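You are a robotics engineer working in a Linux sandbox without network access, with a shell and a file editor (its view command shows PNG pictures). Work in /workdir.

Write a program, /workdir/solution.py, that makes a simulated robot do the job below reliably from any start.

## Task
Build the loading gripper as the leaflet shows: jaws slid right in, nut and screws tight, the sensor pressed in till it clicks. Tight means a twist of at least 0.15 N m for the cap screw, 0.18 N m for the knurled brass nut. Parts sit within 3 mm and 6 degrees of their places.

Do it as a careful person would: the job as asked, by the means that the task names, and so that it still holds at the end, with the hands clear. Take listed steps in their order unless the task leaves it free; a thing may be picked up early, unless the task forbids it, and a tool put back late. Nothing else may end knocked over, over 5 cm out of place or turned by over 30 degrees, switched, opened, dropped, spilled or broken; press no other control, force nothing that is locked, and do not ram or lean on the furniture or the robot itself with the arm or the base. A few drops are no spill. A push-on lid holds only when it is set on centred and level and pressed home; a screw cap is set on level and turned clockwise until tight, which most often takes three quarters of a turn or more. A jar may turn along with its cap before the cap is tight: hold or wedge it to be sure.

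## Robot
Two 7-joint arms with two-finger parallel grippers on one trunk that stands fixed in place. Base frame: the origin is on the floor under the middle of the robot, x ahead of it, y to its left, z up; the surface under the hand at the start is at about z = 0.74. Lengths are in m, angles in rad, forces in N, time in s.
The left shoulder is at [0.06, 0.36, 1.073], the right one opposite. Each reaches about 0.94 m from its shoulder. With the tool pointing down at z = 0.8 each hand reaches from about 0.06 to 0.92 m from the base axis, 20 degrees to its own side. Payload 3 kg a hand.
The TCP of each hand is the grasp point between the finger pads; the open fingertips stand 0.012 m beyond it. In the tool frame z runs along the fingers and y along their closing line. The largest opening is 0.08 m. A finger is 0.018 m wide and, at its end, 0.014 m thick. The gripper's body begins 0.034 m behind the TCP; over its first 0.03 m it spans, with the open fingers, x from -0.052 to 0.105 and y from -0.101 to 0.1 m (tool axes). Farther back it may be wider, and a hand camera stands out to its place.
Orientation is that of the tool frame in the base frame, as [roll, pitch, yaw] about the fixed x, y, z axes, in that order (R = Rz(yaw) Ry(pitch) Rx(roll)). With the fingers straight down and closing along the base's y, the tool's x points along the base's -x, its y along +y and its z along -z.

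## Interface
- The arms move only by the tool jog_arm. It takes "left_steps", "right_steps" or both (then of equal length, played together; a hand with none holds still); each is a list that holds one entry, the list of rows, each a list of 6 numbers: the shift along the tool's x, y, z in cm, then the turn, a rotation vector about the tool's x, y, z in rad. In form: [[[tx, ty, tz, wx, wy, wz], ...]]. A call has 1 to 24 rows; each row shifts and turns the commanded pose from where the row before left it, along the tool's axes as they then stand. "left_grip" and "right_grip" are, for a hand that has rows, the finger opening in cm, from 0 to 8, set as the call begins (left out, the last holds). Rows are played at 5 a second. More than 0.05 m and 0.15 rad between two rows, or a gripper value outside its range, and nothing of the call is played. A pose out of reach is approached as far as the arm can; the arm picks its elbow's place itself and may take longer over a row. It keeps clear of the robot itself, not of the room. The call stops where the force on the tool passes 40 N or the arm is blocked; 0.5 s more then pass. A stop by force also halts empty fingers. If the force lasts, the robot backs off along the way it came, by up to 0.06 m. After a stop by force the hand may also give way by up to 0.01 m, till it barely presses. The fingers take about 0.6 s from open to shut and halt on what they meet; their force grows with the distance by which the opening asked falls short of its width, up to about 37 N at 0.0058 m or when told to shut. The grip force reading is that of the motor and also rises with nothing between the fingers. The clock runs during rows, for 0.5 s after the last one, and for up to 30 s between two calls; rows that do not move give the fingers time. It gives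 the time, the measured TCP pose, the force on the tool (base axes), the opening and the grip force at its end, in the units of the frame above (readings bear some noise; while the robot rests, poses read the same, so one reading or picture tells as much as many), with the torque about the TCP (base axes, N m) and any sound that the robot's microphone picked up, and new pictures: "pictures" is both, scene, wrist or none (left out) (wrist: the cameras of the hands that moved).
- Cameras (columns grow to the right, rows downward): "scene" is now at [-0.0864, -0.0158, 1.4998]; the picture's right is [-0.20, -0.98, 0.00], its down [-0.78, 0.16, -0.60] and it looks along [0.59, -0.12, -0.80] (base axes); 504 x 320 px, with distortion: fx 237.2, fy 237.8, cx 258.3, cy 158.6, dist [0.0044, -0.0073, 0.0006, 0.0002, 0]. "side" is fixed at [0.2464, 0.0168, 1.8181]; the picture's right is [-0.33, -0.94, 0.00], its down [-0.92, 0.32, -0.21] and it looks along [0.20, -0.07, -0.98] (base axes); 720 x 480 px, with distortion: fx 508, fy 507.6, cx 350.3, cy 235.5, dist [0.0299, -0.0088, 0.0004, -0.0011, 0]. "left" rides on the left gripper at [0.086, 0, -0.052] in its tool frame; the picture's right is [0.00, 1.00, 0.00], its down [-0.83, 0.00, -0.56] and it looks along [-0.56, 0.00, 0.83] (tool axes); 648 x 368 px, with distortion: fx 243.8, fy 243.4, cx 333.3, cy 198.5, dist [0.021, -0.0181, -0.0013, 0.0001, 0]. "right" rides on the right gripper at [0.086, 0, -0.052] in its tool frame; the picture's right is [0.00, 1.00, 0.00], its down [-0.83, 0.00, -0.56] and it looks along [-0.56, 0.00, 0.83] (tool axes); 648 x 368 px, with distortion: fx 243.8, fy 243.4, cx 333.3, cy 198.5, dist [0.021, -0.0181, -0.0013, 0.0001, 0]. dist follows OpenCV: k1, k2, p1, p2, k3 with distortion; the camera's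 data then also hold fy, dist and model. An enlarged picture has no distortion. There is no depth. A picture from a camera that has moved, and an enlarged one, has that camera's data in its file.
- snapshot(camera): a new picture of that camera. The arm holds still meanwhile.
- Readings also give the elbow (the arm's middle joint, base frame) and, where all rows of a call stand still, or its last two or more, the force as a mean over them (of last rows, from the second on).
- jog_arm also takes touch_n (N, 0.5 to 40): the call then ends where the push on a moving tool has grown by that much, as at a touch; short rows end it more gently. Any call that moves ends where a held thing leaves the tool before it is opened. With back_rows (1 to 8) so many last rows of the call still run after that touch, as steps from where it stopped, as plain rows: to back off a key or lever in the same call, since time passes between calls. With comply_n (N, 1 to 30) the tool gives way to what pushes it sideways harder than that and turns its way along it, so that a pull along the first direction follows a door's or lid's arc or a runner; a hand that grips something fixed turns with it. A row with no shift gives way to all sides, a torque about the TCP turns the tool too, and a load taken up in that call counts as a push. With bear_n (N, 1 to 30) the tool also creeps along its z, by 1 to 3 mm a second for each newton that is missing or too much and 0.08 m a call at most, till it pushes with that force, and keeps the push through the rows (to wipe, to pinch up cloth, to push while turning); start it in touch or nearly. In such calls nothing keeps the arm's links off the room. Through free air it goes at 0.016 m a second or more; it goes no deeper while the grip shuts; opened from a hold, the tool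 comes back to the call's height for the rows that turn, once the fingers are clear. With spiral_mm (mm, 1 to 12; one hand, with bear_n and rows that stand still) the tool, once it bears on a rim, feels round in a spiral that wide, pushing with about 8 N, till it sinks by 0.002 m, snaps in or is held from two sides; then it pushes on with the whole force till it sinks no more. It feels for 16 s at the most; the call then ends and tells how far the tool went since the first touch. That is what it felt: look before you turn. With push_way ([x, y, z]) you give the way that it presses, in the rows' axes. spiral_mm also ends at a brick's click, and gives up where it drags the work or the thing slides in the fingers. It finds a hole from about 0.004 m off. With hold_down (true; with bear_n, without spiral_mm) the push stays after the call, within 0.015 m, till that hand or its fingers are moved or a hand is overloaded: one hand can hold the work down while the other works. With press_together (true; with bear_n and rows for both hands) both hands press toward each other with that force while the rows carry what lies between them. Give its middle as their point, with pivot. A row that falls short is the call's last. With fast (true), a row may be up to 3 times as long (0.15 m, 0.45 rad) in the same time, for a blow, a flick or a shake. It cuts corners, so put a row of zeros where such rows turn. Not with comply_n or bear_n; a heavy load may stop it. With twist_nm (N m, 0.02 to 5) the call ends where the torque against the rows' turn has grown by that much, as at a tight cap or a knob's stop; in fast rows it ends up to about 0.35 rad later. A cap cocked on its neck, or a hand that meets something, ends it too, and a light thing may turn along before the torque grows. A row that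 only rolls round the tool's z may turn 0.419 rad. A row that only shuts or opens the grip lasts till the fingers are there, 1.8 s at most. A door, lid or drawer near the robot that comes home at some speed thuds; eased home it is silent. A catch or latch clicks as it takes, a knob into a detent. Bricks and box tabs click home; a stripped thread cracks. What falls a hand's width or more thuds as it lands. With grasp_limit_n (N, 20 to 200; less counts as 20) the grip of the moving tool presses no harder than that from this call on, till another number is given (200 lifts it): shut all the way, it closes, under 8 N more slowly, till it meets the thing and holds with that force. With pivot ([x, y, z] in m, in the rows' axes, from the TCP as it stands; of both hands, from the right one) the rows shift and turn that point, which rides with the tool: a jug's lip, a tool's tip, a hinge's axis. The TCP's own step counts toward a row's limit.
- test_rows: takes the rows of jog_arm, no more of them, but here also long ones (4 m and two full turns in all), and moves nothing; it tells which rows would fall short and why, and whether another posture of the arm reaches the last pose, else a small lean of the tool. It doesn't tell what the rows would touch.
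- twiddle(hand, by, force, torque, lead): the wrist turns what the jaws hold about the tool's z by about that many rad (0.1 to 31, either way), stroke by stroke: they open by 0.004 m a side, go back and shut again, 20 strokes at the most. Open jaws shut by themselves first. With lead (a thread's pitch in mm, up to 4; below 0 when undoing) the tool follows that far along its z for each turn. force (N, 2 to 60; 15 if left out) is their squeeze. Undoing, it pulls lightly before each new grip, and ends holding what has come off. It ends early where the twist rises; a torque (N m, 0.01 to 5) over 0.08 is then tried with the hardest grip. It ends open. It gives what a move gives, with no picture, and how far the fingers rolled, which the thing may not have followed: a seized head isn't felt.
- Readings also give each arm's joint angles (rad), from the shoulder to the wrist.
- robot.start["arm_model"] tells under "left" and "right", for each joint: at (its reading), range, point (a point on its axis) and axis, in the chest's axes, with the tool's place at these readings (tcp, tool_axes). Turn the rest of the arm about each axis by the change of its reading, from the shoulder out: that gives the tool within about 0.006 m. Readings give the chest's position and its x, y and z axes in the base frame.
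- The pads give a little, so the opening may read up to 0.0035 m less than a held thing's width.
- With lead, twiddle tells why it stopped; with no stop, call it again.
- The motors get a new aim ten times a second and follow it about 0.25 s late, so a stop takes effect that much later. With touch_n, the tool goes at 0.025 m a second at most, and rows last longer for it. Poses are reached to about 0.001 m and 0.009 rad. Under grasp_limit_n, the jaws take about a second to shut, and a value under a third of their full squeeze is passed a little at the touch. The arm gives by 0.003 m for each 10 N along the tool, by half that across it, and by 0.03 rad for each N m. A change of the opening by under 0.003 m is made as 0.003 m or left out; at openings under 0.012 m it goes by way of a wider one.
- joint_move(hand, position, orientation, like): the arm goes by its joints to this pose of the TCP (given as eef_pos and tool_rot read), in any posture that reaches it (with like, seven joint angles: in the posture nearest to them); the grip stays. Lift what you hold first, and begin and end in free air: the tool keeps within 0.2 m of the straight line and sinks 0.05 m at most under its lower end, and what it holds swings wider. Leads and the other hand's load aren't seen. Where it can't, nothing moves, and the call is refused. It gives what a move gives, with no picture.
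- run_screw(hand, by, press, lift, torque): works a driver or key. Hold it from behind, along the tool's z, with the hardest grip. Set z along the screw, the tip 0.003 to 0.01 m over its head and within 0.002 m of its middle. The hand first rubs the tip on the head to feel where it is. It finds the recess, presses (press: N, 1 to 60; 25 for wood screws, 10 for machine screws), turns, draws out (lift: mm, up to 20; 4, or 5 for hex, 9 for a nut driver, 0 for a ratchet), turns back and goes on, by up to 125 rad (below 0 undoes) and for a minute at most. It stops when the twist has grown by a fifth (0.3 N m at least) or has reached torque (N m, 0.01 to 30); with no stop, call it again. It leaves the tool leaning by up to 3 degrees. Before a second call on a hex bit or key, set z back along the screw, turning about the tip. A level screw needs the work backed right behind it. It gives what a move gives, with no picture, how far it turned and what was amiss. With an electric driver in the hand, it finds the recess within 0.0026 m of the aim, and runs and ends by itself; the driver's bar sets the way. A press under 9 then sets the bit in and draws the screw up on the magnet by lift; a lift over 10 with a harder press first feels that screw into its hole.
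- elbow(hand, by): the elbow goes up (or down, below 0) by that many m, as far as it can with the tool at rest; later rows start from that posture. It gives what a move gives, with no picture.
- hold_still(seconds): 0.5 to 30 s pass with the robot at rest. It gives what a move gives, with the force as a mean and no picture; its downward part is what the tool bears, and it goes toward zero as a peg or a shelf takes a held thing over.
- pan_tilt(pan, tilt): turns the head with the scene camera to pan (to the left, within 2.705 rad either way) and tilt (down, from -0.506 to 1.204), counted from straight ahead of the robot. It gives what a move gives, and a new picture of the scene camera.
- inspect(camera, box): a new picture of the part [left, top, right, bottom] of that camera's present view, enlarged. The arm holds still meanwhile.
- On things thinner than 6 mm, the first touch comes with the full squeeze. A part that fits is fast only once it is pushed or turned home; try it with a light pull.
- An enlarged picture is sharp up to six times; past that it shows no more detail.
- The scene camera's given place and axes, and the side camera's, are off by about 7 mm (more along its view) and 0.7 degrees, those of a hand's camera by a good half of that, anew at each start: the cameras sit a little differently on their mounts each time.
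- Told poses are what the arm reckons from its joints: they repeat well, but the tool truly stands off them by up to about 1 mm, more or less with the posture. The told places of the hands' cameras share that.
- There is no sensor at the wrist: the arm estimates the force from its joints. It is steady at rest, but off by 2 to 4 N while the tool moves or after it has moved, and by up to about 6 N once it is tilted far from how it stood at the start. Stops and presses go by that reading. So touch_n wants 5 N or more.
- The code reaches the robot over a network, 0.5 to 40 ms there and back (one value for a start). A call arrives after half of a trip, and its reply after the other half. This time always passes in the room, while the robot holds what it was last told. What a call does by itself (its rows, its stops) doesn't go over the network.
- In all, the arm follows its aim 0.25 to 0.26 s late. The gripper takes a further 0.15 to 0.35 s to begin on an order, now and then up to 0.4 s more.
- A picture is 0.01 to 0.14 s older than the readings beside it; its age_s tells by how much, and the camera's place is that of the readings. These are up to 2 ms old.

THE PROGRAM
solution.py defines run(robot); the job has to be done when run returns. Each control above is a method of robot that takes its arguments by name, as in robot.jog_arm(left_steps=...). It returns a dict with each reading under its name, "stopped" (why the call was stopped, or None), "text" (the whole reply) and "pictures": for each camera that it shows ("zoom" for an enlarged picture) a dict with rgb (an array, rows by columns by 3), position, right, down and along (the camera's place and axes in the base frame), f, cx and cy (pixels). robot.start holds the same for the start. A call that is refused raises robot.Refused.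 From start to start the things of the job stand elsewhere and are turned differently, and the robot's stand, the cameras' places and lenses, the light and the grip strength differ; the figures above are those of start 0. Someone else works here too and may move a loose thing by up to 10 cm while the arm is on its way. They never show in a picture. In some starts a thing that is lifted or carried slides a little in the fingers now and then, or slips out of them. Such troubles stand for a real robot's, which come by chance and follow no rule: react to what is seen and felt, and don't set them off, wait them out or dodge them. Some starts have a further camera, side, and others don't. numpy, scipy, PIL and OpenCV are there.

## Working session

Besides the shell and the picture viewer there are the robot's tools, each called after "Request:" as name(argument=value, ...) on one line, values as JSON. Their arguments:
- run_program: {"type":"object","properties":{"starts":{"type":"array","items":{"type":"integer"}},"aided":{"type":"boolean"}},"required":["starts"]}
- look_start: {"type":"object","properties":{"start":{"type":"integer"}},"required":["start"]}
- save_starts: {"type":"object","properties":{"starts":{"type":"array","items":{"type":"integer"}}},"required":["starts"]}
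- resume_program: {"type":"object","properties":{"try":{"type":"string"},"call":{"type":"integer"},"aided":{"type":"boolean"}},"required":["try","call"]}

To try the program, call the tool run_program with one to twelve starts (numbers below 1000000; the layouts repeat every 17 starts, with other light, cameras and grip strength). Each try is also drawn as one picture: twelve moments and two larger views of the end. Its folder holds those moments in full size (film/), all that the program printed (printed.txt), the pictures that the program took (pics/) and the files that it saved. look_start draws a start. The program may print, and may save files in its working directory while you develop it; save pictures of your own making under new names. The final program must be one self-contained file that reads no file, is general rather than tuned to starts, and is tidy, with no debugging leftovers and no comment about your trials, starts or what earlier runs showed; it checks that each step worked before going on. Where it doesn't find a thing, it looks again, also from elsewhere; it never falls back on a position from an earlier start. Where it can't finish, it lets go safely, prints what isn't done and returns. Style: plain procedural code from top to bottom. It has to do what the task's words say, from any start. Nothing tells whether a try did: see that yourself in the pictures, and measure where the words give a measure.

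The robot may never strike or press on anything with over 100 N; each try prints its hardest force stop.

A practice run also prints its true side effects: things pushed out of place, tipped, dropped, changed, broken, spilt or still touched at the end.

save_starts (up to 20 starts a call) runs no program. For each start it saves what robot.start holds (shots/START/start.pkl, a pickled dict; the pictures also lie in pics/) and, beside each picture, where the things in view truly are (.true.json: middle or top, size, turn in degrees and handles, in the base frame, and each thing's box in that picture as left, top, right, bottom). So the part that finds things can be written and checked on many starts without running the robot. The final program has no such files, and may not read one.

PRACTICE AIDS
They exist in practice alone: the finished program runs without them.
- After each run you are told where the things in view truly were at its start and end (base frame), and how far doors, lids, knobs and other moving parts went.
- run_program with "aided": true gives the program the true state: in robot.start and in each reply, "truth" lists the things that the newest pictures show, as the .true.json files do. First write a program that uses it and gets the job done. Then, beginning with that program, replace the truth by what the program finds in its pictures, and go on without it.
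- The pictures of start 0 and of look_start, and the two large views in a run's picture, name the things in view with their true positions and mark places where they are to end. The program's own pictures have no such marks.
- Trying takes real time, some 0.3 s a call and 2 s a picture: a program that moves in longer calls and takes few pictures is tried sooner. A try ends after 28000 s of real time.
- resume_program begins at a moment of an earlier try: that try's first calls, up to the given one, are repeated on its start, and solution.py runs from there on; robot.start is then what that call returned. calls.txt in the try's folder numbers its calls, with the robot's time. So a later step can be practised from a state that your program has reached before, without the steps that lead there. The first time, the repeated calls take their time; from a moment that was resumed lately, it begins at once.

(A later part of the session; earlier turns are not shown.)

```bash
cd /workdir && cat src/40_arm.py src/45_room.py
```

```text
# ---------------------------------------------------------------- the arms

HANDS = ('left', 'right')
SIDE = {'left': 1, 'right': -1}
DOWN = np.diag([-1.0, 1.0, -1.0, 1.0])
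STILL = [0.0] * 6
state = {}


class Trouble(Exception):
    """A step went wrong in a way that another go may mend."""


class Refusal(Trouble):
    """The robot did not take an order, and nothing has moved."""


def call(name, **arguments):
    """Every order to the robot goes through here, so that a thing that leaves the fingers is noticed at once."""
    try:
        reply = getattr(state['robot'], name)(**arguments)
    except state['robot'].Refused as refusal:
        raise Refusal(f'the robot refused {name}: {refusal}')
    if 'left_eef_pos' in reply:
        state['now'] = reply
    state['sounds'] += ''.join(line for line in reply['text'].splitlines() if line.startswith('heard'))
    state['at rest'] = name in ('inspect', 'hold_still')
    for hand in [hand for hand in state['held'] if reading(hand, 'width') < 2.5 * MM]:
        thing, hold = state['held'].pop(hand)
        thing['pose'] = tool(hand) @ hold
        forget(thing)
        raise Trouble(f'the {thing["kind"]} slipped out of the {hand} hand')
    return reply


def reading(hand, name):
    return np.array(state['now'][f'{hand}_{name}'])


def tool(hand):
    pose = shift(*reading(hand, 'eef_pos'))
    pose[:3, :3] = Rotation.from_euler('xyz', reading(hand, 'tool_rot')).as_matrix()
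    return pose


def chain(hand, joints):
    """Tool poses, joint axes and joint places for rows of joint angles."""
    model = state['start']['arm_model'][hand]
    frame = np.tile(np.array(state['start']['chest axes']).T, (len(joints), 1, 1))
    origin = np.tile(state['start']['chest position'], (len(joints), 1))
    axes, places = [], []
    for axis, point, angle in zip(unit(np.array(model['axis'])), np.array(model['point']), (joints - model['at']).T):
        axes.append(frame @ axis)
        places.append(frame @ point + origin)
        skew = np.cross(np.eye(3), axis)
        frame = frame @ (np.eye(3) + np.sin(angle)[:, None, None] * skew + (1 - np.cos(angle))[:, None, None] * (skew @ skew))
        origin = places[-1] - frame @ point
    poses = np.tile(np.eye(4), (len(joints), 1, 1))
    poses[:, :3, :3] = frame @ np.array(model['tool_axes']).T
    poses[:, :3, 3] = frame @ model['tcp'] + origin
    return poses, np.stack(axes, 1), np.stack(places, 1)


def joint_range(hand):
    low, high = np.array(state['start']['arm_model'][hand]['range']).T
    low[3] = 0.62  # short of the stretched elbow
    return low, high


def postures(hand, poses, seeds=None, rounds=36):
    """Elbow-up joint angles for the poses, and how far each stays from the joints' ends (below 0: out of reach)."""
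    low, high = joint_range(hand)
    if seeds is None:
        shoulder = chain(hand, np.zeros((1, 7)))[2][0, 0]
        wrist = poses[:, :3, 3] - 0.2 * poses[:, :3, 2] - shoulder
        bearing = np.arctan2(wrist[:, 1], wrist[:, 0])
        upright = Rotation.from_rotvec(unit(np.cross(poses[:, :3, 2], -Z))
                                       * np.arccos(np.clip(-poses[:, 2, 2], -1, 1))[:, None]).apply(poses[:, :3, 1])
        roll = SIDE[hand] * (np.arctan2(-upright[:, 0], upright[:, 1]) - bearing)
        seeds = np.tile([0, 0.3, 0, 1.9, 0, 0.95, 0], (len(poses), 1))
        seeds[:, 0] = -SIDE[hand] * bearing
        seeds[:, 6] = wrap(roll - (low[6] + high[6]) / 2) + (low[6] + high[6]) / 2
    joints = np.clip(seeds, low, high)
    for i in range(rounds):
        now, axes, places = chain(hand, joints)
        spin = Rotation.from_matrix(poses[:, :3, :3] @ now[:, :3, :3].transpose(0, 2, 1)).as_rotvec()
        miss = np.c_[poses[:, :3, 3] - now[:, :3, 3], 0.3 * spin]
        slopes = np.concatenate([np.cross(axes, now[:, None, :3, 3] - places), 0.3 * axes], 2)
        inverse = slopes @ np.linalg.inv(slopes.transpose(0, 2, 1) @ slopes + 1e-4 * np.eye(6))
        wish = np.maximum(low + 0.5 - joints, 0) - np.maximum(joints - high + 0.5, 0) - joints * [0, 0, 0.2, 0, 0.04, 0, 0]
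        wish = wish[..., None] * (i < rounds - 7)
        step = (inverse @ (miss[..., None] - slopes.transpose(0, 2, 1) @ wish) + wish)[..., 0]
        joints = np.clip(joints + step / np.maximum(1, np.abs(step).max(1, keepdims=True) / 0.35), low, high)
    margin = np.minimum(joints - low, high - joints).min(1)
    return joints, np.where(np.linalg.norm(miss, axis=1) < 1 * MM, margin, -1.0)


def jog(hand, rows, opening=None, **options):
    """Plays rows of (shift in m, turn in rad) until one is stopped, and keeps track of the commanded pose."""
    if opening is not None:
        options[f'{hand}_grip'] = float(np.clip(opening * 100, 0, 8))
    pivot = shift(*options.get('pivot', ()))
    for row in rows:
        state['aim'][hand] = state['aim'][hand] @ pivot @ nudge(row) @ inv(pivot)
    rows = (np.array(rows, float) * [100, 100, 100, 1, 1, 1]).tolist()
    for i in range(0, len(rows), 24):
        reply = call('jog_arm', **{f'{hand}_steps': [rows[i:i + 24]]}, **options)
        cut = reply['stopped'] or 'out of reach' in reply['text']
        if cut or 'bear_n' in options:
            state['aim'][hand] = tool(hand)
        if cut:
            break
    return reply


def rows_to(start, target, speed):
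    """Rows along a straight line at about this speed (m/s)."""
    six = gap(start, target)
    n = max(1, int(np.ceil(max(np.linalg.norm(six[:3]) / min(speed / 5, 0.048), np.linalg.norm(six[3:]) / 0.14))))
    return [np.r_[turn(-six[3:] * i / n)[:3, :3] @ six[:3], six[3:]] / n for i in range(n)]


def move(hand, target, speed=0.15, **options):
    return jog(hand, rows_to(state['aim'][hand], target, speed), **options)


def rolls(angle, step, axis=Z):
    """Rows that turn the tool about an axis of its own."""
    n = max(1, int(np.ceil(abs(angle) / (step if axis is Z else min(step, 0.14)))))
    return [np.r_[0, 0, 0, axis * angle / n]] * n


def joint_move(hand, pose, joints, splits=2):
    """Goes to the pose by the joints; a way that the robot finds too wide is taken in halves."""
    angles = Rotation.from_matrix(pose[:3, :3]).as_euler('xyz')
    try:
        reply = call('joint_move', hand=hand, position=pose[:3, 3].tolist(), orientation=angles.tolist(), like=joints.tolist())
    except Refusal:
        note('REFUSED', reading(hand, 'joint angles'), joints, tool(hand)[:3, 3], pose[:3, 3])
        if not splits:
            raise
        halfway = (reading(hand, 'joint angles') + joints) / 2
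        joint_move(hand, chain(hand, halfway[None])[0][0], halfway, splits - 1)
        return joint_move(hand, pose, joints, splits - 1)
    if np.linalg.norm(gap(tool(hand), pose)[:3]) > 10 * MM:
        raise Trouble(f'a move fell short: {reply["stopped"]}')
    state['aim'][hand] = pose


# ---------------------------------------------------------------- the hand cameras

def hand_camera(hand, pose=None):
    """The unenlarged view from this tool pose, without a picture."""
    picture = state['start']['pictures'][hand]
    return {'camera': (tool(hand) if pose is None else pose) @ state['mount'][hand], 'f': picture['f'],
            'centre': np.array([picture['cx'], picture['cy']]), 'size': np.array(picture['rgb'].shape[1::-1])}


def photograph(hand, box):
    if not state['at rest']:
        call('hold_still', seconds=0.5)  # pictures are older than the readings, so the arm has to have settled
    picture = call('inspect', camera=hand, box=[int(round(edge)) for edge in box])['pictures']['zoom']
    view = make_view(picture)
    view.update(hand=hand, tool=tool(hand), opening=float(reading(hand, 'width')), camera=tool(hand) @ state['mount'][hand])
    return view


def zoom_on(hand, points, margin):
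    """An enlarged picture that holds these points with a margin (m) round them."""
    whole = hand_camera(hand)
    pixels = project(whole, points)
    pad = margin * whole['f'] / np.linalg.norm(np.mean(points, 0) - whole['camera'][:3, 3])
    low = np.clip(pixels.min(0) - pad, 0, whole['size'])
    high = np.clip(pixels.max(0) + pad, 0, whole['size'])
    half = whole['size'] / 2 * np.clip(((high - low) / whole['size']).max(), 1 / 6, 1)
    middle = np.clip((low + high) / 2, half, whole['size'] - half)
    return photograph(hand, np.r_[middle - half, middle + half])


def begin(robot):
    state.update(robot=robot, start=robot.start, now=robot.start, table=0.74, things=[], lost=[], doubted=[],
                 mount={}, aim={}, held={}, wood={}, sounds='', spin=0.0)
    for hand in HANDS:
        state['aim'][hand] = tool(hand)
        state['mount'][hand] = inv(tool(hand)) @ make_view(robot.start['pictures'][hand])['camera']


# ---------------------------------------------------------------- keeping clear of things
# The room is a relief in cells of 1 mm, widened by each of the margins; the hand is a cloud of points.

MARGINS = (1, 3, 6, 14)
RELIEF_CORNER, RELIEF_SIZE = np.array([0.0, -0.9]), (1400, 1800)
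HAND_BOXES = [((-22, 22), (-104, 104), (-66, -32)), ((-30, 30), (-104, 104), (-102, -66)), ((-55, -28), (-18, 18), (-84, -44)),
              ((68, 109), (-17, 17), (-84, -46)), ((30, 80), (-17, 17), (-96, -66)), ((-44, 44), (-44, 44), (-200, -102)),
              ((-25, 25), (44, 92), (-152, -108))]


def finger_boxes(inner, outer):
    """The space that the fingers take between two openings (m), in mm."""
    near, far = inner / 2 / MM, outer / 2 / MM
    return [box for side in (-1, 1) for box in (((-9, 9), sorted((side * near, side * (far + 14.5))), (-6, 12)),
                                                ((-11, 11), sorted((side * (near + 6), side * (far + 27))), (-34, -6)))]


def box_points(boxes, step):
    clouds = []
    for box in boxes:
        grid = np.stack(np.meshgrid(*(np.linspace(a, b, int((b - a) / step) + 2) for a, b in box)), -1).reshape(-1, 3)
        clouds.append(grid[(np.isclose(grid, np.min(box, 1)) | np.isclose(grid, np.max(box, 1))).any(1)] * MM)
    return np.vstack(clouds)


PALM_POINTS = np.vstack([box_points(HAND_BOXES[:5], 10), box_points(HAND_BOXES[5:], 22)])


def hand_solid(view):
    """The hand as a thing that hides others in its own camera's picture."""
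    shape = new_shape()
    for box in finger_boxes(view['opening'], view['opening'] + 2 * MM) + HAND_BOXES[:1]:
        add_box(shape, *box, 'black')
    return finish(shape), view['tool']


def relief_patch(thing):
    """The thing's corner cell and its heights over the table in tenths of a mm."""
    if thing.get('patch', (None,))[0] is not thing['pose']:
        shape, pose = SHAPES[thing['kind']], thing['pose']
        spread = (apply(pose, shape['corners'])[:, :2] - RELIEF_CORNER) / MM
        low, high = np.maximum(spread.min(0).astype(int), 0), np.minimum(spread.max(0).astype(int) + 2, RELIEF_SIZE)
        cells = np.stack(np.meshgrid(*map(np.arange, low, high), indexing='ij'), -1) * MM + RELIEF_CORNER - pose[:2, 3]
        heights = np.zeros(cells.shape[:2])
        for solid in shape['solids']:
            normals = solid['planes'][:, :3] @ pose[:3, :3].T
            rise = np.where(np.abs(normals[:, 2]) < 1e-6, 1e-6, normals[:, 2])
            levels = -(cells @ normals[:, :2].T + solid['planes'][:, 3]) / rise
            top, bottom = levels[..., rise > 0].min(-1), levels[..., rise < 0].max(-1)
            heights = np.maximum(heights, np.where(top >= bottom, top + pose[2, 3] - state['table'], 0))
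        thing['patch'] = (pose, low, np.uint16(heights / MM * 10))
    return thing['patch'][1:]


def relief(without=None):
    heights = np.zeros(RELIEF_SIZE, np.uint16)
    for thing in state['things']:
        if thing is not without and thing['at'] != 'hand':
            (i, j), patch = relief_patch(thing)
            window = heights[i:i + patch.shape[0], j:j + patch.shape[1]]
            np.maximum(window, patch, out=window)
    return [cv2.dilate(heights, cv2.getStructuringElement(cv2.MORPH_ELLIPSE, (2 * m + 1, 2 * m + 1))) for m in MARGINS]


def headroom(reliefs, points):
    """How far the lowest of each row of points stays over each of the reliefs."""
    i, j = np.moveaxis(np.clip(np.rint((points[..., :2] - RELIEF_CORNER) / MM).astype(int), 0, np.array(RELIEF_SIZE) - 1), -1, 0)
    return np.stack([(points[..., 2] - state['table'] - heights[i, j] * (MM / 10)).min(-1) for heights in reliefs], -1)


def carried(poses, points):
    return points @ poses[:, :3, :3].transpose(0, 2, 1) + poses[:, None, :3, 3]


def arm_points(hand, joints):
    """Points round the wrist and under the forearm."""
    places = chain(hand, joints)[2]
    balls = np.stack([places[:, 6], places[:, 5], (2 * places[:, 5] + places[:, 3]) / 3], 1)
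    around = 0.07 * unit(np.array([(x, y, z) for x in (-1, 0, 1) for y in (-1, 0, 1) for z in (-1, 0)], float))
    return (balls[:, :, None] + around).reshape(len(joints), -1, 3)


def clear_between(hand, start, end, reliefs):
    """Whether hand, arm and load keep well clear on the way from one posture to another."""
    joints = np.linspace(start, end, 3 + int(np.abs(end - start).max() / 0.04))
    cloud = [PALM_POINTS, box_points(finger_boxes(0, 0.08), 10)]
    if hand in state['held']:
        thing, hold = state['held'][hand]
        cloud.append(apply(hold, SHAPES[thing['kind']]['corners']))
    points = np.concatenate([carried(chain(hand, joints)[0], np.vstack(cloud)), arm_points(hand, joints)], 1)
    room = headroom(reliefs[-1:], points)[:, 0]
    return room.min() >= min(20 * MM, room[0] - 2 * MM, room[-1] - 2 * MM) and room[len(room) // 2] > 8 * MM


def parking(hand):
    return shift(0.36, 0.47 * SIDE[hand], state['table'] + 0.34) @ DOWN


def travel(hand, pose, joints=None):
    """Takes the hand to a pose in free air, over whatever is in the way. The other hand makes room."""
    other = HANDS[hand == 'left']
    if not np.allclose(pose, parking(hand)) and np.linalg.norm(gap(tool(other), parking(other))[:3]) > 0.05:
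        travel(other, parking(other))
    joints, margin = postures(hand, pose[None], None if joints is None else joints[None])
    if margin[0] < 0:
        raise Trouble(f'the {hand} hand cannot reach there')
    reliefs, here, now = relief(), tool(hand), reading(hand, 'joint angles')
    routes = [[]]
    for height, back in ((0.21, 0), (0.28, 0), (0.35, 0), (0.35, 0.12)):
        first, last = (shift(-back, 0, max(0, state['table'] + height - end[2, 3])) @ end for end in (here, pose))
        routes += [[(first, now)], [(last, joints[0])], [(first, now), (last, joints[0])]]
    for route in sorted(routes, key=len):
        stops = [(stop, *postures(hand, stop[None], seed[None])) for stop, seed in route] + [(pose, joints, margin)]
        path = [now] + [angles[0] for _, angles, _ in stops]
        if all(m[0] >= 0 for _, _, m in stops) and all(clear_between(hand, a, b, reliefs) for a, b in zip(path, path[1:])):
            for stop, angles, _ in stops:
                joint_move(hand, stop, angles[0])
            return
    raise Trouble(f'the {hand} hand has no clear way there')
```

```bash
cd /workdir && cat src/55_plan.py src/70_steps.py | head -c 29000
```

```text
# ---------------------------------------------------------------- choosing hand and grip

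# Ways to hold each kind: a point on it (mm), the closing line, the width there (mm), the angles (degrees) about that line
# at which the hand may come (above 0: camera uppermost), the places on the pads (x, z in mm) for that point, and a cost.
LEANS, ALL_ROUND = (0, -15, 15, -30, 30, -45, 45), range(-180, 180, 15)
DEEP, TIP = [(0, 4), (0, 7)], [(0, 7), (-4.5, 7.5), (4.5, 7.5)]
HOLDS = {'ring': [((0, 0, 17), Y, 32, LEANS, DEEP, 0), ((0, 0, 12), Y, 32, range(-60, 61, 15), DEEP, 0.5)],
         'buffer': [((0, 0, 7.5), Y, 26, range(-60, 61, 15), [(0, 5.5)] + TIP, 0)],
         'nut': [((0, 0, 6.5), Y, 26.6, range(-60, 61, 15), TIP, 0)],
         'star': [((0, 0, 9.5), Y, 24, (0,), [(0, 8)], 0), ((0, 0, 10), Y, 24, LEANS[1:5], [(-4, 9), (4, 9)], 1.5),
                  ((30, 0, 2.5), Y, 9.6, ALL_ROUND, [(0, 10), (-7, 10), (7, 10)], 2)],
         'jaw': [((0, 0, 22), Y, 18.1, LEANS, [(0, 6)] + TIP[1:], 0), ((12, 0, 22), Y, 18.1, LEANS, [(0, 6)] + TIP[1:], 0.4),
                 ((-12, 0, 22), Y, 18.1, LEANS[:1], [(0, 6)], 0.8), ((0, 0, 15), X, 52, ALL_ROUND, TIP, 1)],
         'finger': [((-21.5, 0, 36), Y, 22, range(-75, 76, 15), DEEP[:1], 0), ((4, 0, 5.5), Y, 22, LEANS, TIP, 0.5),
                    ((-21.5, 0, 18), Y, 22, ALL_ROUND, TIP, 1), ((-3, 0, 5), X, 46, ALL_ROUND, TIP, 1)],
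         'screw': [((0, 0, 21), Y, 13, np.arange(-180, 180, 7.5), [(0, 9), (-3, 9), (3, 9), (-5, 9), (5, 9)], 0),
                   ((0, 0, 12.8), (-0.164, 0, 0.986), 26.2, LEANS[:5], [(0, 8.7), (-5, 9.5), (5, 9.5)], 1)],
         'sensor': [((0, 0, 37), Y, 16, np.arange(-112.5, 113, 7.5), [(0, 3)] + TIP, 0),
                    ((0, 0, 23), Z, 46, LEANS[:5], [(0, 7), (-5, 8), (5, 8)], 1.5)],
         'key': [((0, 0, 95.4), Y, 17.8, (0, -12, -24), [(0, 3)], 0), ((0, 0, 95.4), X, 71.6, (0, 15, 30, 75), [(0, 5.5), (0, 8)], 3)]}
PLAY = 5 * MM  # between each open finger and the thing
SPINS = [turn(Z * angle * DEG) for angle in range(0, 360, 15)]


def grip_table(grips):
    return dict(zip(('pose', 'width', 'cost'), map(np.array, zip(*grips))))


def make_grips(kind):
    """Tool poses in the thing's axes that leave the thing itself clear of the hand."""
    grips, shape = [], SHAPES[kind]
    cloud = np.vstack([shape['edges'][:, :3], shape['corners']])
    for point, line, width, angles, spots, cost in HOLDS[kind]:
        line = unit(np.array(line, float))
        square = -Z if abs(line[2]) < 0.5 else np.cross(line, Y)
        boxes = np.array(finger_boxes((width + 0.7) * MM, width * MM + 2 * PLAY) + HAND_BOXES) * MM
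        for angle in angles:
            for closing in (line, -line):
                axes, coming = shift(*np.array(point) * MM), apply(turn(closing * angle * DEG), square)
                axes[:3, :3] = np.c_[np.cross(closing, coming), closing, coming]
                for x, z in spots:
                    pose = axes @ shift(-x * MM, 0, -z * MM)
                    local = apply(inv(pose), cloud)[:, None]
                    if not ((local > boxes[..., 0]) & (local < boxes[..., 1])).all(2).any():
                        grips.append((pose, width * MM, cost + 0.05 * abs(x) + 0.03 * z))
    return grip_table(grips)


GRIPS = {kind: make_grips(kind) for kind in HOLDS}


def rough_grip(pose, cloud):
    """Centres the fingers on the points of a thing between them. Returns the tool pose, the width and a cost, or None."""
    x, y, z = apply(inv(pose), cloud).T
    share = np.mean((np.abs(x) < 8 * MM) & (z > -6 * MM) & (z < 11 * MM))
    if share < 0.035:
        return None
    between = (np.abs(x) < 11 * MM) & (z < 14 * MM)
    low, high = y[between].min(), y[between].max()
    behind, palm = np.c_[x, y - (low + high) / 2, z][z < -29 * MM, None], np.array(HAND_BOXES) * MM
    if high - low > 0.066 or ((behind > palm[..., 0] - 3 * MM) & (behind < palm[..., 1] + 3 * MM)).all(2).any():
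        return None
    touched = between & (y < low + 1 * MM), between & (y > high - 1 * MM)
    wedge = abs(sum(x[side].mean() for side in touched))  # it would be squeezed out
    shallow = max(z[side].min() for side in touched)  # a finger would ride over it
    askew = high - low - np.ptp(y[between][np.argsort(np.abs(x[between] - x[between].mean()))[:between.sum() // 3]])  # it would spin
    cost = 0.5 / share ** 0.5 + 60 * abs(x.mean()) + 40 * (high - low) + 150 * askew + 500 * (max(0, wedge - 8 * MM) + max(0, shallow - 6 * MM))
    return pose @ shift(y=(low + high) / 2), np.ceil((high - low) / (2 * MM)) * 2 * MM, cost


def rough_grips(thing):
    """Ways to pinch whatever part of a thing is at hand: good enough to take it out of a tight place."""
    shape, grips = SHAPES[thing['kind']], []
    cloud = apply(thing['pose'], np.vstack([shape['cloud'], shape['edges'][::4, :3]]))
    for tilt in np.arange(-30, 61, 10) * DEG:
        lowest = state['table'] + 12 * MM * np.cos(tilt) + 9 * MM * abs(np.sin(tilt))
        for height in np.arange(lowest + 1.5 * MM, cloud[:, 2].max() + 9 * MM, 4 * MM):
            for yaw in np.arange(0, 360, 10) * DEG:
                axes, leaning = shift(*cloud.mean(0)[:2], height) @ turn(Z * yaw), turn(Y * tilt) @ DOWN
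                grips += [rough_grip(axes @ shift(along * MM) @ leaning, cloud) for along in range(-20, 21, 5)]
    return grip_table([(inv(thing['pose']) @ pose, width, cost) for pose, width, cost in filter(None, grips)])


def alike(kind, pose):
    """All the poses in which the thing looks and works the same."""
    period = KINDS[kind][2]
    if period:
        return [pose @ turn(Z * angle * DEG) for angle in range(0, 360, period)]
    if abs(pose[2, 2]) < 0.9:
        pose = pose @ turn(Z * np.arctan2(pose[2, 1], pose[2, 0]))
    flipped = [pose @ shift(z=2 * SHAPES[kind]['middle'][2]) @ turn(X * np.pi)] if kind in ('ring', 'buffer', 'nut') else []
    return [one @ spin for one in [pose] + flipped for spin in SPINS]


def site(poses, lifts=(0,), **more):
    """A place where a thing is taken or left.

    lifts: heights over it (mm) at which the thing may be let go; sweep: other poses, relative to the thing's, that the hand
    passes there; tilt: how far the hand may lean; centred: whether the thing's axis has to be the tool's; on: the thing that takes it;
    entry: how far it goes into or over that; above: from how much higher the two are measured; at: what it then counts as;
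    cost: how much other places are preferred."""
    return {'poses': np.array(poses), 'lifts': lifts, 'sweep': [np.eye(4)], 'tilt': 77 * DEG, 'centred': False, 'above': 0.045, 'cost': 0, **more}


def crowding(poses, widths, reliefs):
    """A cost for how near the hand comes to other things in each pose; endless where it would touch."""
    if len(poses) > 300:  # in portions, to spare memory
        return np.concatenate([crowding(poses[i:i + 300], widths[i:i + 300], reliefs) for i in range(0, len(poses), 300)])
    costs = np.zeros(len(poses))
    for width in set(widths):
        rows = np.flatnonzero(widths == width)
        fingers = headroom(reliefs, carried(poses[rows], box_points(finger_boxes(width, width + 2 * PLAY), 3))) > 0.45 * MM
        costs[rows] = np.array([np.inf, 2, 0.8, 0.25, 0])[fingers.sum(1)]
    rows = np.flatnonzero(np.isfinite(costs))
    palm = headroom(reliefs[1:], carried(poses[rows], PALM_POINTS))
    costs[rows] += np.where(palm[:, 0] < 0.5 * MM, np.inf, np.clip(1 - palm[:, 1] / (8 * MM), 0, 2) + 0.4 * (palm[:, 2] < 8 * MM))
    return costs


def hover_over(pose):
    return raised(pose, max(0.06, state['table'] + 0.19 - pose[2, 3]))


def rate(grips, place, reliefs, hands=HANDS):
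    """For each hand and grip: the cost of holding the thing at that place, the thing's pose then, and the joint angles."""
    count, tools = len(grips['pose']), place['poses'][:, None] @ grips['pose']
    fit = (tools[..., 2, 2] < -np.cos(place['tilt'])) & (np.abs(tools[..., 2, 1]) < 0.2)
    if 'entry' in place:  # the camera has to see where the thing is to go
        under = -Z * (place['entry'] + place['above']) - grips['pose'][:, :3, 3]
        fit &= np.sum(under * grips['pose'][:, :3, 0], axis=1) < state['mount']['left'][0, 3]
    if place['centred']:
        aside = np.linalg.norm(np.cross(grips['pose'][:, :3, 3], grips['pose'][:, :3, 2]), axis=1)
        fit &= (grips['pose'][:, 2, 2] < -np.cos(3 * DEG)) & (aside < 2.5 * MM)
    ways, rows = np.nonzero(fit)
    poses, costs = place['poses'][ways], np.full(len(rows), np.inf)
    for lift in place['lifts']:
        todo = np.flatnonzero(~np.isfinite(costs))
        poses[todo] = raised(place['poses'][ways[todo]], lift * MM)
        costs[todo] = 0.08 * lift + np.max([crowding(poses[todo] @ step @ grips['pose'][rows[todo]], grips['width'][rows[todo]],
                                                     reliefs) for step in place['sweep']], axis=0)
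    tilts = np.arccos(np.clip(-tools[ways, rows, 2, 2], -1, 1))
    costs += place['cost'] + grips['cost'][rows] / 2 + 0.5 * tilts + 1.1 * tilts ** 2
    best = {'cost': np.full((2, count), np.inf), 'pose': np.zeros((2, count, 4, 4)), 'joints': np.zeros((2, count, 7)), 'site': place}
    for h, hand in enumerate(HANDS):
        free = np.flatnonzero(np.isfinite(costs))
        if hand not in hands or not len(free):
            continue
        held = grips['pose'][rows[free]]
        joints, margin = postures(hand, poses[free] @ held)
        margin = np.minimum(margin, postures(hand, np.array([*map(hover_over, poses[free] @ held)]), joints, 14)[1])
        swept = joints
        for step in place['sweep'][1:]:
            swept, left = postures(hand, poses[free] @ step @ held, swept, 16)
            margin = np.minimum(margin, left)
        margin[headroom(reliefs[-1:], arm_points(hand, joints))[:, 0] < 0] = -1
        margin[np.linalg.norm((poses[free] - parking(HANDS[1 - h]))[:, :2, 3], axis=1) < 0.26] = -1
        total = np.where(margin < 0.06, np.inf, costs[free] + 3 * np.maximum(0.45 - margin, 0) + 0.08 * np.abs(joints[:, 6] + 0.8))
        for i in np.argsort(-total):
            best['cost'][h, rows[free[i]]], best['pose'][h, rows[free[i]]] = total[i], poses[free[i]]
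            best['joints'][h, rows[free[i]]] = joints[i]
    return best


def stand_sites(spins=SPINS[:1]):
    look_again(needed='stand')
    if not things_of('stand'):
        raise Trouble('the key\'s stand is nowhere to be seen')
    pose = placed(state['key at first'], apply(pose_of('stand'), Z * KEY_SEAT * MM))
    return [site([pose @ spin for spin in spins], (0.5,), on=things_of('stand')[0], at='stand', entry=(40 - KEY_SEAT) * MM)]


def upright_sites(thing):
    """The free holes in which the thing can be stood up, to be taken anew."""
    if thing['kind'] == 'key':
        return stand_sites(SPINS) if things_of('stand') and thing['at'] != 'stand' else []
    if thing['kind'] not in ('screw', 'sensor') or thing['at'] == 'rack':
        return []
    return [site(alike(thing['kind'], seat), (0.5, 4, 7, 9, 11), on=rack, at='rack', entry=(RACK_TOP * MM + state['table'] - seat[2, 3]))
            for rack in things_of('rack') for seat in rack_seats(thing['kind'], rack['pose'])
            if all(np.linalg.norm((other['pose'] - seat)[:2, 3]) > 10 * MM for other in things_of('screw', 'sensor', at='rack'))]


def open_spot(hand, aim, radius):
    """A place on the table before the body, near the aim, with room for a thing of that radius and for a hand round it."""
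    heights = relief()[0] * MM / 10
    low, tall = (cv2.distanceTransform(np.uint8(heights <= height), cv2.DIST_L2, 3) * MM for height in (0, 35 * MM))
    grid = np.stack(np.meshgrid(np.arange(-0.19, 0.03, 0.01), np.arange(-0.32, 0.33, 0.01)), -1).reshape(-1, 2) + pose_of('chuck')[:2, 3]
    grid = grid[grid[:, 1] * SIDE[hand] > -0.15]
    cells = tuple(np.int32((grid - RELIEF_CORNER) / MM).T)
    low, tall = low[cells] - radius, tall[cells] - radius
    room = 5 * np.minimum(low, 0.015) + np.minimum(low, 0.05) + 0.5 * np.minimum(tall, 0.11)
    return grid[np.argmax(room - 0.15 * np.linalg.norm(grid - aim, axis=1))]


def laying_down(kind, grips):
    """For each grip the best of the leaning hands for laying the thing on its usual face: a cost, the lean, the tool's height."""
    leans = np.array([turn(Y * tilt * DEG) @ DOWN for tilt in range(-45, 76, 5)])
    downs = -leans[:, 2, :3] @ grips[:, :3, :3].transpose(0, 2, 1)
    faces = [apply(turn(rotvec(pose)), unit(np.array(FACES[kind][0], float))) for pose in alike(kind, np.eye(4))]
    amiss = np.arccos(np.clip([(down @ np.transpose(faces)).max(1) for down in downs], -1, 1))
    thing = np.array([(down @ SHAPES[kind]['corners'].T).max(1) for down in downs]) - np.sum(downs * grips[:, None, :3, 3], axis=2)
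    hand = (-leans[:, 2, :3] @ np.vstack([PALM_POINTS + (0, 0, 4 * MM), box_points(finger_boxes(0, 0), 99)]).T).max(1) + 1 * MM
    costs = 5 * amiss + 60 * np.maximum(hand - thing, 0)
    return costs.min(1), leans[costs.argmin(1)], hand[costs.argmin(1)]


def leg_to(rating, grips, h, g):
    return {'hand': HANDS[h], 'grip': grips['pose'][g], 'width': grips['width'][g], 'site': rating['site'],
            'to': rating['pose'][h, g], 'to joints': rating['joints'][h, g]}


def leg_from(rating, thing, h, g):
    return {'thing': thing, 'from': rating['pose'][h, g], 'from joints': rating['joints'][h, g]}


def first_cost(thing, grips, reliefs):
    """The rating of the grips where the thing lies; a hand at rest and a grip that has been tried cost more."""
    start = rate(grips, site(alike(thing['kind'], thing['pose']) if grips is GRIPS[thing['kind']] else [thing['pose']]), reliefs)
    start['cost'] += [[0.3 * (np.linalg.norm(gap(tool(hand), parking(hand))[:3]) < 0.05)] for hand in HANDS]
    for hand, tried in thing.get('tried', []):
        start['cost'][HANDS.index(hand)] += 1.5 * (np.linalg.norm((grips['pose'] - tried)[:, :3, :3], axis=(1, 2)) < 0.5)
    return start


def plan(thing, goals, holes):
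    """The first leg of the cheapest way to a goal, directly or by way of one of these holes; or None."""
    grips, reliefs = GRIPS[thing['kind']], relief(thing)
    start = first_cost(thing, grips, reliefs)
    if not np.isfinite(start['cost'].min()) or len(thing.get('tried', [])) > 3:
        return None
    ends = [rate(grips, place, reliefs) for place in goals + holes]
    togo = [0.0] * len(goals) + [3 + min(np.min(hole['cost'] + end['cost']) for end in ends[:len(goals)]) for hole in ends[len(goals):]]
    totals = np.array([start['cost'] + end['cost'] + rest for end, rest in zip(ends, togo)])
    i, h, g = np.unravel_index(totals.argmin(), totals.shape)
    if np.isfinite(totals.min()):
        return {**leg_to(ends[i], grips, h, g), **leg_from(start, thing, h, g), 'cost': totals.min()}


def choose_leg(kind, goals):
    """The first leg for whichever loose thing of this kind is the easiest to bring to a goal, or None."""
    for enough in (6, np.inf):
        legs = [plan(thing, goals, upright_sites(thing) if enough > 6 else []) for thing in unfitted(kind)]
        leg = min(filter(None, legs), key=lambda leg: leg['cost'], default=None)
        if leg and leg['cost'] < enough:
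            note('plan', kind, leg['hand'], 'to', leg['site']['at'], round(leg['cost'], 2), middle_of(leg['thing']),
                 'tilts', [round(np.arccos(min(1, -(leg[e] @ leg['grip'])[2, 2])) / DEG) for e in ('from', 'to')], 'grip', leg['grip'][:3, 3] / MM)
            return leg


def clearing_leg(kind):
    """How to pinch a thing of this kind that lies too badly for a proper grip, or else a part that is in its way."""
    wanted = [middle_of(thing) for thing in things_of(kind) if thing['at'] in ('table', 'rack')]
    parts = [(np.linalg.norm(middle_of(thing) - point), thing) for thing in things_of(*GRIPS, at='table') + things_of(kind, at='rack') for point in wanted]
    for apart, thing in sorted(parts, key=lambda pair: pair[0]):
        if apart < 0.12:
            grips = rough_grips(thing)
            start = first_cost(thing, grips, relief(thing))
            costs = start['cost'] + laying_down(thing['kind'], grips['pose'])[0]
            h, g = np.unravel_index(costs.argmin(), costs.shape)
            if np.isfinite(costs.min()):
                note('clearing', thing['kind'], HANDS[h], round(start['cost'][h, g], 2), round(costs.min(), 2), middle_of(thing), grips['width'][g],
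                     round(np.arccos(min(1, -(thing['pose'] @ grips['pose'][g])[2, 2])) / DEG), np.isfinite(start['cost']).sum())
                return {**leg_to(start, grips, h, g), **leg_from(start, thing, h, g), 'rough': True}
    raise Trouble(f'no hand can take a {kind} to its place')


def onward_leg(hand, goals):
    """The leg for a thing as it sits in the hand: to a goal, else to a hole from which it can be taken anew; or None."""
    thing, hold = state['held'][hand]
    grips, reliefs = grip_table([(inv(hold), reading(hand, 'width') + 0.5 * MM, 0)]), relief()
    for places in (goals, upright_sites(thing)):
        best = min((rate(grips, place, reliefs, [hand]) for place in places), key=lambda rating: rating['cost'].min(), default=None)
        if best and np.isfinite(best['cost'].min()):
            note('onward', thing['kind'], hand, 'to', best['site']['at'], round(best['cost'].min(), 2))
            return leg_to(best, grips, HANDS.index(hand), 0)


def go_over(poses, height, width=0.0, without=None, hands=HANDS, **more):
    """Takes the hand that does it most easily to that height over one of these tool poses. Returns the hand and the pose."""
    rating = rate(grip_table([(np.eye(4), width, 0)]), site(poses, **more), relief(without), hands)
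    costs = rating['cost'][:, 0] + [0.5 * (np.linalg.norm(gap(tool(hand), parking(hand))[:3]) < 0.05) for hand in HANDS]
    if not np.isfinite(costs.min()):
        raise Trouble('no hand can get there')
    h = costs.argmin()
    travel(HANDS[h], raised(rating['pose'][h, 0], height), rating['joints'][h, 0])
    return HANDS[h], rating['pose'][h, 0]


# ---------------------------------------------------------------- the steps of the leaflet
# Each step does only what is still to be done, so it can be begun again after a trouble.
# Heights are in mm over the floor of the slots, or over the foot of the part that takes the next.

POST_TOP, JAW_OUT, NUT_START, NUT_HOME, SCREW_START, SCREW_HOME, SENSOR_HOME = 49.7, 42, 58.6, 51, -0.5, -7.5, 38
PITCH = 1.25
STROKES = ((240, 0), (120, 3), (60, 6))  # turns (degrees) after which the key fits its socket again, and their costs
NUT_TWIST, SCREW_TWIST = 0.26, 0.38  # well over what counts as tight, since the arm only estimates the twist


def slot(i):
    return pose_of('chuck') @ turn(Z * 120 * i * DEG)


def on_slot(kind, i):
    """The fitted thing of this kind on a slot, or None."""
    return next((thing for thing in things_of(kind, at='fitted') if (inv(slot(i)) @ thing['pose'])[0, 3] > 0), None)


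def fit_on_post(kind, height, lifts):
    def places():
        poses = [slot(0) @ shift(z=height * MM) @ turn(Z * np.pi / 3) @ spin for spin in SPINS[::8 if kind == 'star' else 1]]
        return [site(poses, lifts, on=things_of('chuck')[0], at='fitted', entry=(POST_TOP - height) * MM)]
    if not things_of(kind, at='fitted'):
        carry(kind, places, lower)


def jaw_sites(i):
    return [site([slot(i) @ shift(JAW_OUT * MM)], sweep=[shift(x * MM) for x in (0, 25, 52)], on=things_of('chuck')[0], at='fitted',
                 entry=0, above=0.08)]


def slide_in(leg):
    """Sets the held jaw's nose on the ledge and slides it along its slot to the ring; each go at another height."""
    hand, pose = leg['hand'], bring(leg)[0]
    jaw, hold = state['held'][hand]
    height = (-0.4, 0.0, 0.5)[jaw['puts'] % 3]

    def at(out, higher=0.0):
        return pose @ shift(out * MM, 0, (height + higher) * MM) @ inv(hold)
    arrive(hand, at(51, 3), 0.05)
    creep(hand, at(51), 0.005)
    for out, speed in ((40, 0.007), (22, 0.02), (3, 0.02), (-1.5, 0.004)):
        if creep(hand, at(out), speed, 14 if out > 0 else 10) > 3.5 * MM:
            creep(hand, at(53, 0.4), 0.008, 20)
            raise Trouble('the jaw sticks in its slot')
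    let_go(hand, pose, 'fitted')


def stands_out(thing):
    """How far a jaw, or the finger on it, stands out of its place along the slot."""
    return (thing['pose'] - pose_of('chuck'))[:3, 3] @ thing['pose'][:3, 0] - (JAW_OUT + 6 * (thing['kind'] == 'finger')) * MM


def push_jaw(i):
    """Pushes a jaw that stands out of its place in again with the shut fingers, and checks it."""
    shown = on_slot('finger', i) or on_slot('jaw', i)
    for _ in range(3):
        out = stands_out(shown)
        note('jaw', i, 'out', out / MM)
        if out < 1.4 * MM:
            return
        behind = slot(i) @ shift((JAW_OUT + 26 + 4) * MM + out, 0, 17 * MM)
        poses = [behind @ turn(Y * tilt * DEG) @ shift(9 * MM, 0, 12 * MM) @ spin @ DOWN for tilt in (0, 20) for spin in SPINS[::12]]
        hand, pose = go_over(poses, 0.07, lifts=(0, 5) if shown['kind'] == 'jaw' else (0, 7, 14))
        arrive(hand, raised(pose, 0.03), opening=0)
        if creep(hand, pose, 0.02) > 2 * MM:
            raise Trouble('the fingers do not get behind the jaw')
        creep(hand, shift(*-slot(i)[:3, 0] * (out + 6 * MM)) @ pose, 0.005, 10)
        move(hand, pose, 0.03)
        move(hand, hover_over(pose))
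        follow(riders(shown), slot(i), slot(i) @ shift(-out))
        sight_base(look_at(shown), shown)
    raise Trouble('a jaw does not stay in')


def fit_jaws():
    for i in range(3):
        if not on_slot('jaw', i):
            carry('jaw', lambda: jaw_sites(i), slide_in)
            checkpoint(f'jaw{i}')
        push_jaw(i)


def nut_sites():
    return [site([pose_of('chuck') @ shift(z=NUT_START * MM) @ spin for spin in SPINS], on=things_of('chuck')[0], at='fitted',
                 entry=4 * MM, sweep=[turn(-Z * angle) for angle in (0, 1.0, 2.0, 3.1)], centred=True)]


def start_nut(leg):
    """Sets the held nut on its thread and gives it half a turn."""
    hand, pose = leg['hand'], bring(leg)[0]
    hold = state['held'][hand][1]
    arrive(hand, raised(pose, 7 * MM) @ inv(hold), 0.04)
    creep(hand, raised(pose, 3 * MM) @ inv(hold), 0.005)
    jog(hand, [STILL] * 8, bear_n=6)
    if (tool(hand) @ hold - pose)[2, 3] > 2.2 * MM:
        jog(hand, [STILL] * 3, bear_n=8, spiral_mm=3)
    note('  nut on', gap(pose, tool(hand) @ hold) / MM, reading(hand, 'force'))
    if (tool(hand) @ hold - pose)[2, 3] > 2.2 * MM:
        raise Trouble('the nut does not go on its thread')
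    jog(hand, [gap(np.eye(4), hold @ turn(-Z * 0.14) @ inv(hold))] * 22, bear_n=6)
    note('  nut turned', gap(pose, tool(hand) @ hold) / MM, reading(hand, 'force'))
    let_go(hand, raised(pose, -0.5 * MM), 'fitted')


def turn_to_middle(hand, point):
    """The upright tool pose at this point, with the wrist at least a radian from its ends."""
    low, high = joint_range(hand)
    roll = reading(hand, 'joint angles')[6]
    return placed(turn(Z * (heading(tool(hand) @ DOWN) + SIDE[hand] * (np.clip(roll, low[6] + 1, high[6] - 1) - roll))) @ DOWN, point)


def twist_held(hand, angle):
    """Grips, turns on by that angle while the pads slip, and opens. Returns the twist that the thing withstood."""
    grip(hand, 0)
    jog(hand, rolls(angle, 0.03))
    loaded = reading(hand, 'torque')[2]
    grip(hand, reading(hand, 'width') + 2 * PLAY)
    note('  twist', loaded - reading(hand, 'torque')[2], reading(hand, 'force'))
    return loaded - reading(hand, 'torque')[2]


def tighten_nut(nut):
    hand, pose = go_over([shift(*nut['pose'][:2, 3], nut['pose'][2, 3] + 13.5 * MM) @ spin @ DOWN for spin in SPINS], 0.05, 26.6 * MM, nut)
    height = (inv(pose_of('chuck')) @ nut['pose'])[2, 3] / MM
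    resight_body(hand)
    for _ in range(6):
        grasp = placed(turn(Z * heading(tool(hand) @ DOWN)) @ DOWN, apply(pose_of('chuck'), Z * (height + 13.5) * MM))
        if tool(hand)[2, 3] > grasp[2, 3] + 0.02:
            arrive(hand, raised(grasp, 0.015), 0.06, opening=0.038)
        if creep(hand, grasp, 0.015) > 2 * MM:
            raise Trouble('the fingers came down on the nut')
        reply = call('twiddle', hand=hand, by=31, force=25, lead=PITCH, torque=NUT_TWIST)
        say('  twiddle', hand, reply)
        state['aim'][hand] = tool(hand)
        height = max(height - PITCH * abs(reply['fingers rolled']) / (2 * np.pi), NUT_HOME)
        nut['pose'] = pose_of('chuck') @ shift(z=height * MM)
        if 'twist' in reply['text'] and height < NUT_HOME + 2:
            arrive(hand, turn_to_middle(hand, apply(pose_of('chuck'), Z * (NUT_HOME + 13.5) * MM)), 0.02)
            if twist_held(hand, 0.36) > 0.19:
                break
    else:
        raise Trouble('the nut does not get tight')
    nut['pose'] = pose_of('chuck') @ shift(z=NUT_HOME * MM)
    move(hand, hover_over(tool(hand)), 0.1)
    grip(hand, 0.06)
    seen, score = sight_fitted(hand, nut)
    if not sits(nut, seen, score):
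        raise Trouble('the nut is not down on the star')
    sight_fitted(hand, things_of('star')[0])


def fit_nut():
    if not things_of('nut', at='fitted'):
        carry('nut', nut_sites, start_nut)
        checkpoint('nut on')
    tighten_nut(things_of('nut')[0])


def finger_sites(jaw):
    return [site([jaw['pose'] @ shift(6 * MM, 0, 27 * MM)], (0.2,), on=jaw, at='fitted', entry=7 * MM)]


def fit_fingers():
    for i in range(3):
        if not on_slot('finger', i):
            carry('finger', lambda: finger_sites(on_slot('jaw', i)), lower)
            checkpoint(f'finger{i}')


def screw_sites(finger):
    return [site(alike('screw', finger['pose'] @ shift(z=SCREW_START * MM)), (0, 2), on=finger, at='fitted', entry=(9.5 - SCREW_START) * MM)]


def key_sites(finger, screw):
    """The key's tip a little over the screw's head, with room for a stroke; a leaning hand reaches farther but turns less."""
    tip = shift(*finger['pose'][:2, 3], screw['pose'][2, 3] + 30 * MM)
    return [site([tip @ spin for spin in SPINS], on=finger, screw=screw, at='screw', entry=0, above=0.03, centred=not cost, cost=cost,
                 tilt=27 * DEG, stroke=stroke * DEG, sweep=[turn(-Z * angle * DEG) for angle in np.linspace(0, stroke, 5)]) for stroke, cost in STROKES]


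def screw_height(hand, screw, finger):
    """Measures how high the screw's tip stands over the finger's foot (mm)."""
    sight_slider(hand, finger)
    view, shape = close_up(hand, screw, 10 * MM), SHAPES['screw']
    others = screens(view, screw)
    poses = [fit_pose(view, shape, finger['pose'] @ shift(z=z * MM), [0.5 * MM, 0.5 * MM, 2 * MM] + [0.002] * 3, others, 1.5 * MM)[0]
             for z in np.arange(SCREW_HOME, 4, 2)]
    score, seen = max(((edge_share(view, shape, pose, others), pose) for pose in poses), key=lambda pair: pair[0])
    note('  screw', gap(finger['pose'], seen) / MM, round(score, 2))
    show(view, shape, seen, others)
    if score < 0.35:
        if shown_share(view, shape, screw['pose'], others) > 0.4:
            forget(screw)
        raise Trouble('the screw is not to be seen in its hole')
    screw['pose'] = seen
    return gap(finger['pose'], seen)[2] / MM


def turn_key(hand, angle, step, axis):
    """One stroke with the key pressed on the screw. Returns whether the screw withstood the twist, also when tried slowly."""
    tip = state['held'][hand][1][:3, 3].tolist()
    jog(hand, [STILL] * 5, bear_n=7, push_way=axis.tolist())
    if not jog(hand, rolls(angle, step, axis), bear_n=7, push_way=axis.tolist(), pivot=tip, twist_nm=SCREW_TWIST)['stopped']:
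        return False
    jog(hand, rolls(-0.15, 0.05, axis), pivot=tip)
    stopped = jog(hand, rolls(0.45, 0.02, axis), pivot=tip, twist_nm=SCREW_TWIST)['stopped']
    jog(hand, rolls(-0.12, 0.05, axis), pivot=tip)
    return 'torque' in (stopped or '')


def drive(leg):
    """Runs a screw home with the held key, stroke by stroke, and leaves its jaw pushed in."""
    hand, (finger, screw, stroke) = leg['hand'], map(leg['site'].get, ('on', 'screw', 'stroke'))
    start = bring(leg)[0] @ inv(state['held'][hand][1])
    for count in range(round(68 / stroke)):
        if count % round(17 / stroke) == 0:
            height = screw_height(hand, screw, finger)
        hold = state['held'][hand][1]
        axis, tip = Z if hold[2, 2] < -np.cos(2 * DEG) else -hold[:3, 2], hold[:3, 3]
        start = turn(np.cross(start[:3, :3] @ axis, -Z)) @ start
        arrive(hand, placed(start, apply(finger['pose'], Z * (max(height, SCREW_HOME) + 26) * MM)) @ shift(*-tip), 0.04)
        tight = turn_key(hand, stroke, 0.41 if height > SCREW_HOME + 1.6 else 0.18, axis)
        note('  stroke', count, round(height, 1), (inv(finger['pose']) @ tool(hand) @ shift(*tip))[:3, 3] / MM, reading(hand, 'joint angles')[6], tight)
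        if tight:
            move(hand, shift(*-finger['pose'][:3, 0] * (max(stands_out(finger), 0) + 1.2 * MM)) @ state['aim'][hand], 0.004)
        height -= PITCH * stroke / (2 * np.pi)
        
```

```bash
cd /workdir && cat src/55_plan.py src/70_steps.py | tail -c +29001
```

```text
turned = wrap(heading(start @ inv(tool(hand))) - stroke / 2) + stroke / 2
        clear = (apply(finger['pose'], Z * (max(height, SCREW_HOME) + 34) * MM) - apply(tool(hand), tip))[2]
        jog(hand, [np.r_[-axis * clear / 2, 0, 0, 0]] * 2 + [STILL] + rolls(-turned, 0.41, axis), pivot=tip.tolist())
        state['aim'][hand] = tool(hand)
        if tight:
            break
        check_hold(leg)
    move(hand, raised(tool(hand), 0.02), 0.05)
    screw['tight'] = screw_height(hand, screw, finger) < SCREW_HOME + 1 and tight
    move(hand, raised(tool(hand), 0.03))
    if not screw['tight']:
        raise Trouble('the screw is not tight yet')


def fit_screws():
    for i in range(3):
        if not on_slot('screw', i):
            carry('screw', lambda: screw_sites(on_slot('finger', i)), lower)
            checkpoint(f'screw{i}')
    for i in range(3):
        if not on_slot('screw', i).get('tight'):
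            carry('key', lambda: key_sites(on_slot('finger', i), on_slot('screw', i)), drive)
            checkpoint(f'tight{i}')


def return_key():
    if not any(abs(heading(key['pose'] @ inv(state['key at first']))) < 15 * DEG for key in things_of('key', at='stand')):
        carry('key', stand_sites, lower)


def clicked():
    return 'snap' in state['sounds'] or 'click' in state['sounds']


def press_sensor(sensor):
    """Presses the sensor home with the shut fingers, harder if it does not click."""
    top = Z * (SENSOR_HOME + 46 + 12) * MM
    hand, pose = go_over([pose_of('holder') @ shift(*top) @ spin @ DOWN for spin in SPINS], 0.05, without=sensor)
    resight_body(hand)
    pose = placed(pose, apply(pose_of('holder'), top))
    for force in (22, 33):
        if not clicked():
            arrive(hand, raised(pose, 0.008), 0.04, opening=0)
            say('  press', hand, move(hand, raised(pose, -0.018), 0.004, touch_n=force))
            move(hand, raised(pose, 0.012), 0.03)
    move(hand, hover_over(pose), opening=0.06)
    sensor['pose'] = pose_of('holder') @ shift(z=SENSOR_HOME * MM)
    seen, score = sight_fitted(hand, sensor)
    if not sits(sensor, seen, score) or not (clicked() or gap(sensor['pose'], seen)[2] < 0.4 * MM):
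        state['sounds'] = ''
        raise Trouble('the sensor has not clicked home')


def sensor_sites():
    holder = things_of('holder')[0]
    return [site(alike('sensor', holder['pose'] @ shift(z=(SENSOR_HOME + 2) * MM)), (0, 3), on=holder, at='fitted', entry=18 * MM)]


def fit_sensor():
    if not things_of('sensor', at='fitted'):
        carry('sensor', sensor_sites, lower)
        state['sounds'] = ''
        checkpoint('sensor in')
    press_sensor(things_of('sensor')[0])


def check_jaws():
    for i in range(3):
        sight_base(look_at(on_slot('finger', i)), on_slot('finger', i))
        push_jaw(i)


STEPS = [('finding the parts', 2, survey), ('the ring', 8, fit_on_post, 'ring', 0, (0.5, 4, 6, 8, 10)), ('the jaws', 14, fit_jaws),
         ('the buffer', 8, fit_on_post, 'buffer', 24, (0.5, 4)), ('the star', 8, fit_on_post, 'star', 38, (0.3,)),
         ('the nut', 8, fit_nut), ('the fingers', 14, fit_fingers), ('the screws', 20, fit_screws), ('the sensor', 8, fit_sensor),
         ('checking the jaws', 4, check_jaws), ('putting the key back', 6, return_key)]


def leave():
    """Leaves nothing in the hands and takes them out of the way."""
    for hand, (thing, _) in list(state['held'].items()):
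        if thing['kind'] == 'key' and thing['puts'] < 5 and things_of('stand'):
            return_key()
        else:
            put_down(hand)
    for hand in HANDS:
        travel(hand, parking(hand))


def work(steps):
    for i, (name, *step) in enumerate(steps):
        try:
            persist(*step)
            checkpoint(name)
        except Trouble as trouble:
            print(f'Stopped at {name}: {trouble}. Not done: {", ".join(step[0] for step in steps[i:])}.')
            for hand in HANDS:
                persist(2, lift_clear, hand)
            return
    print('The loading gripper is built.')


def run(robot):
    begin(robot)
    try:
        work(STEPS)
        persist(3, leave)
    except Trouble as trouble:
        print(f'The hands could not be cleared away: {trouble}.')
```

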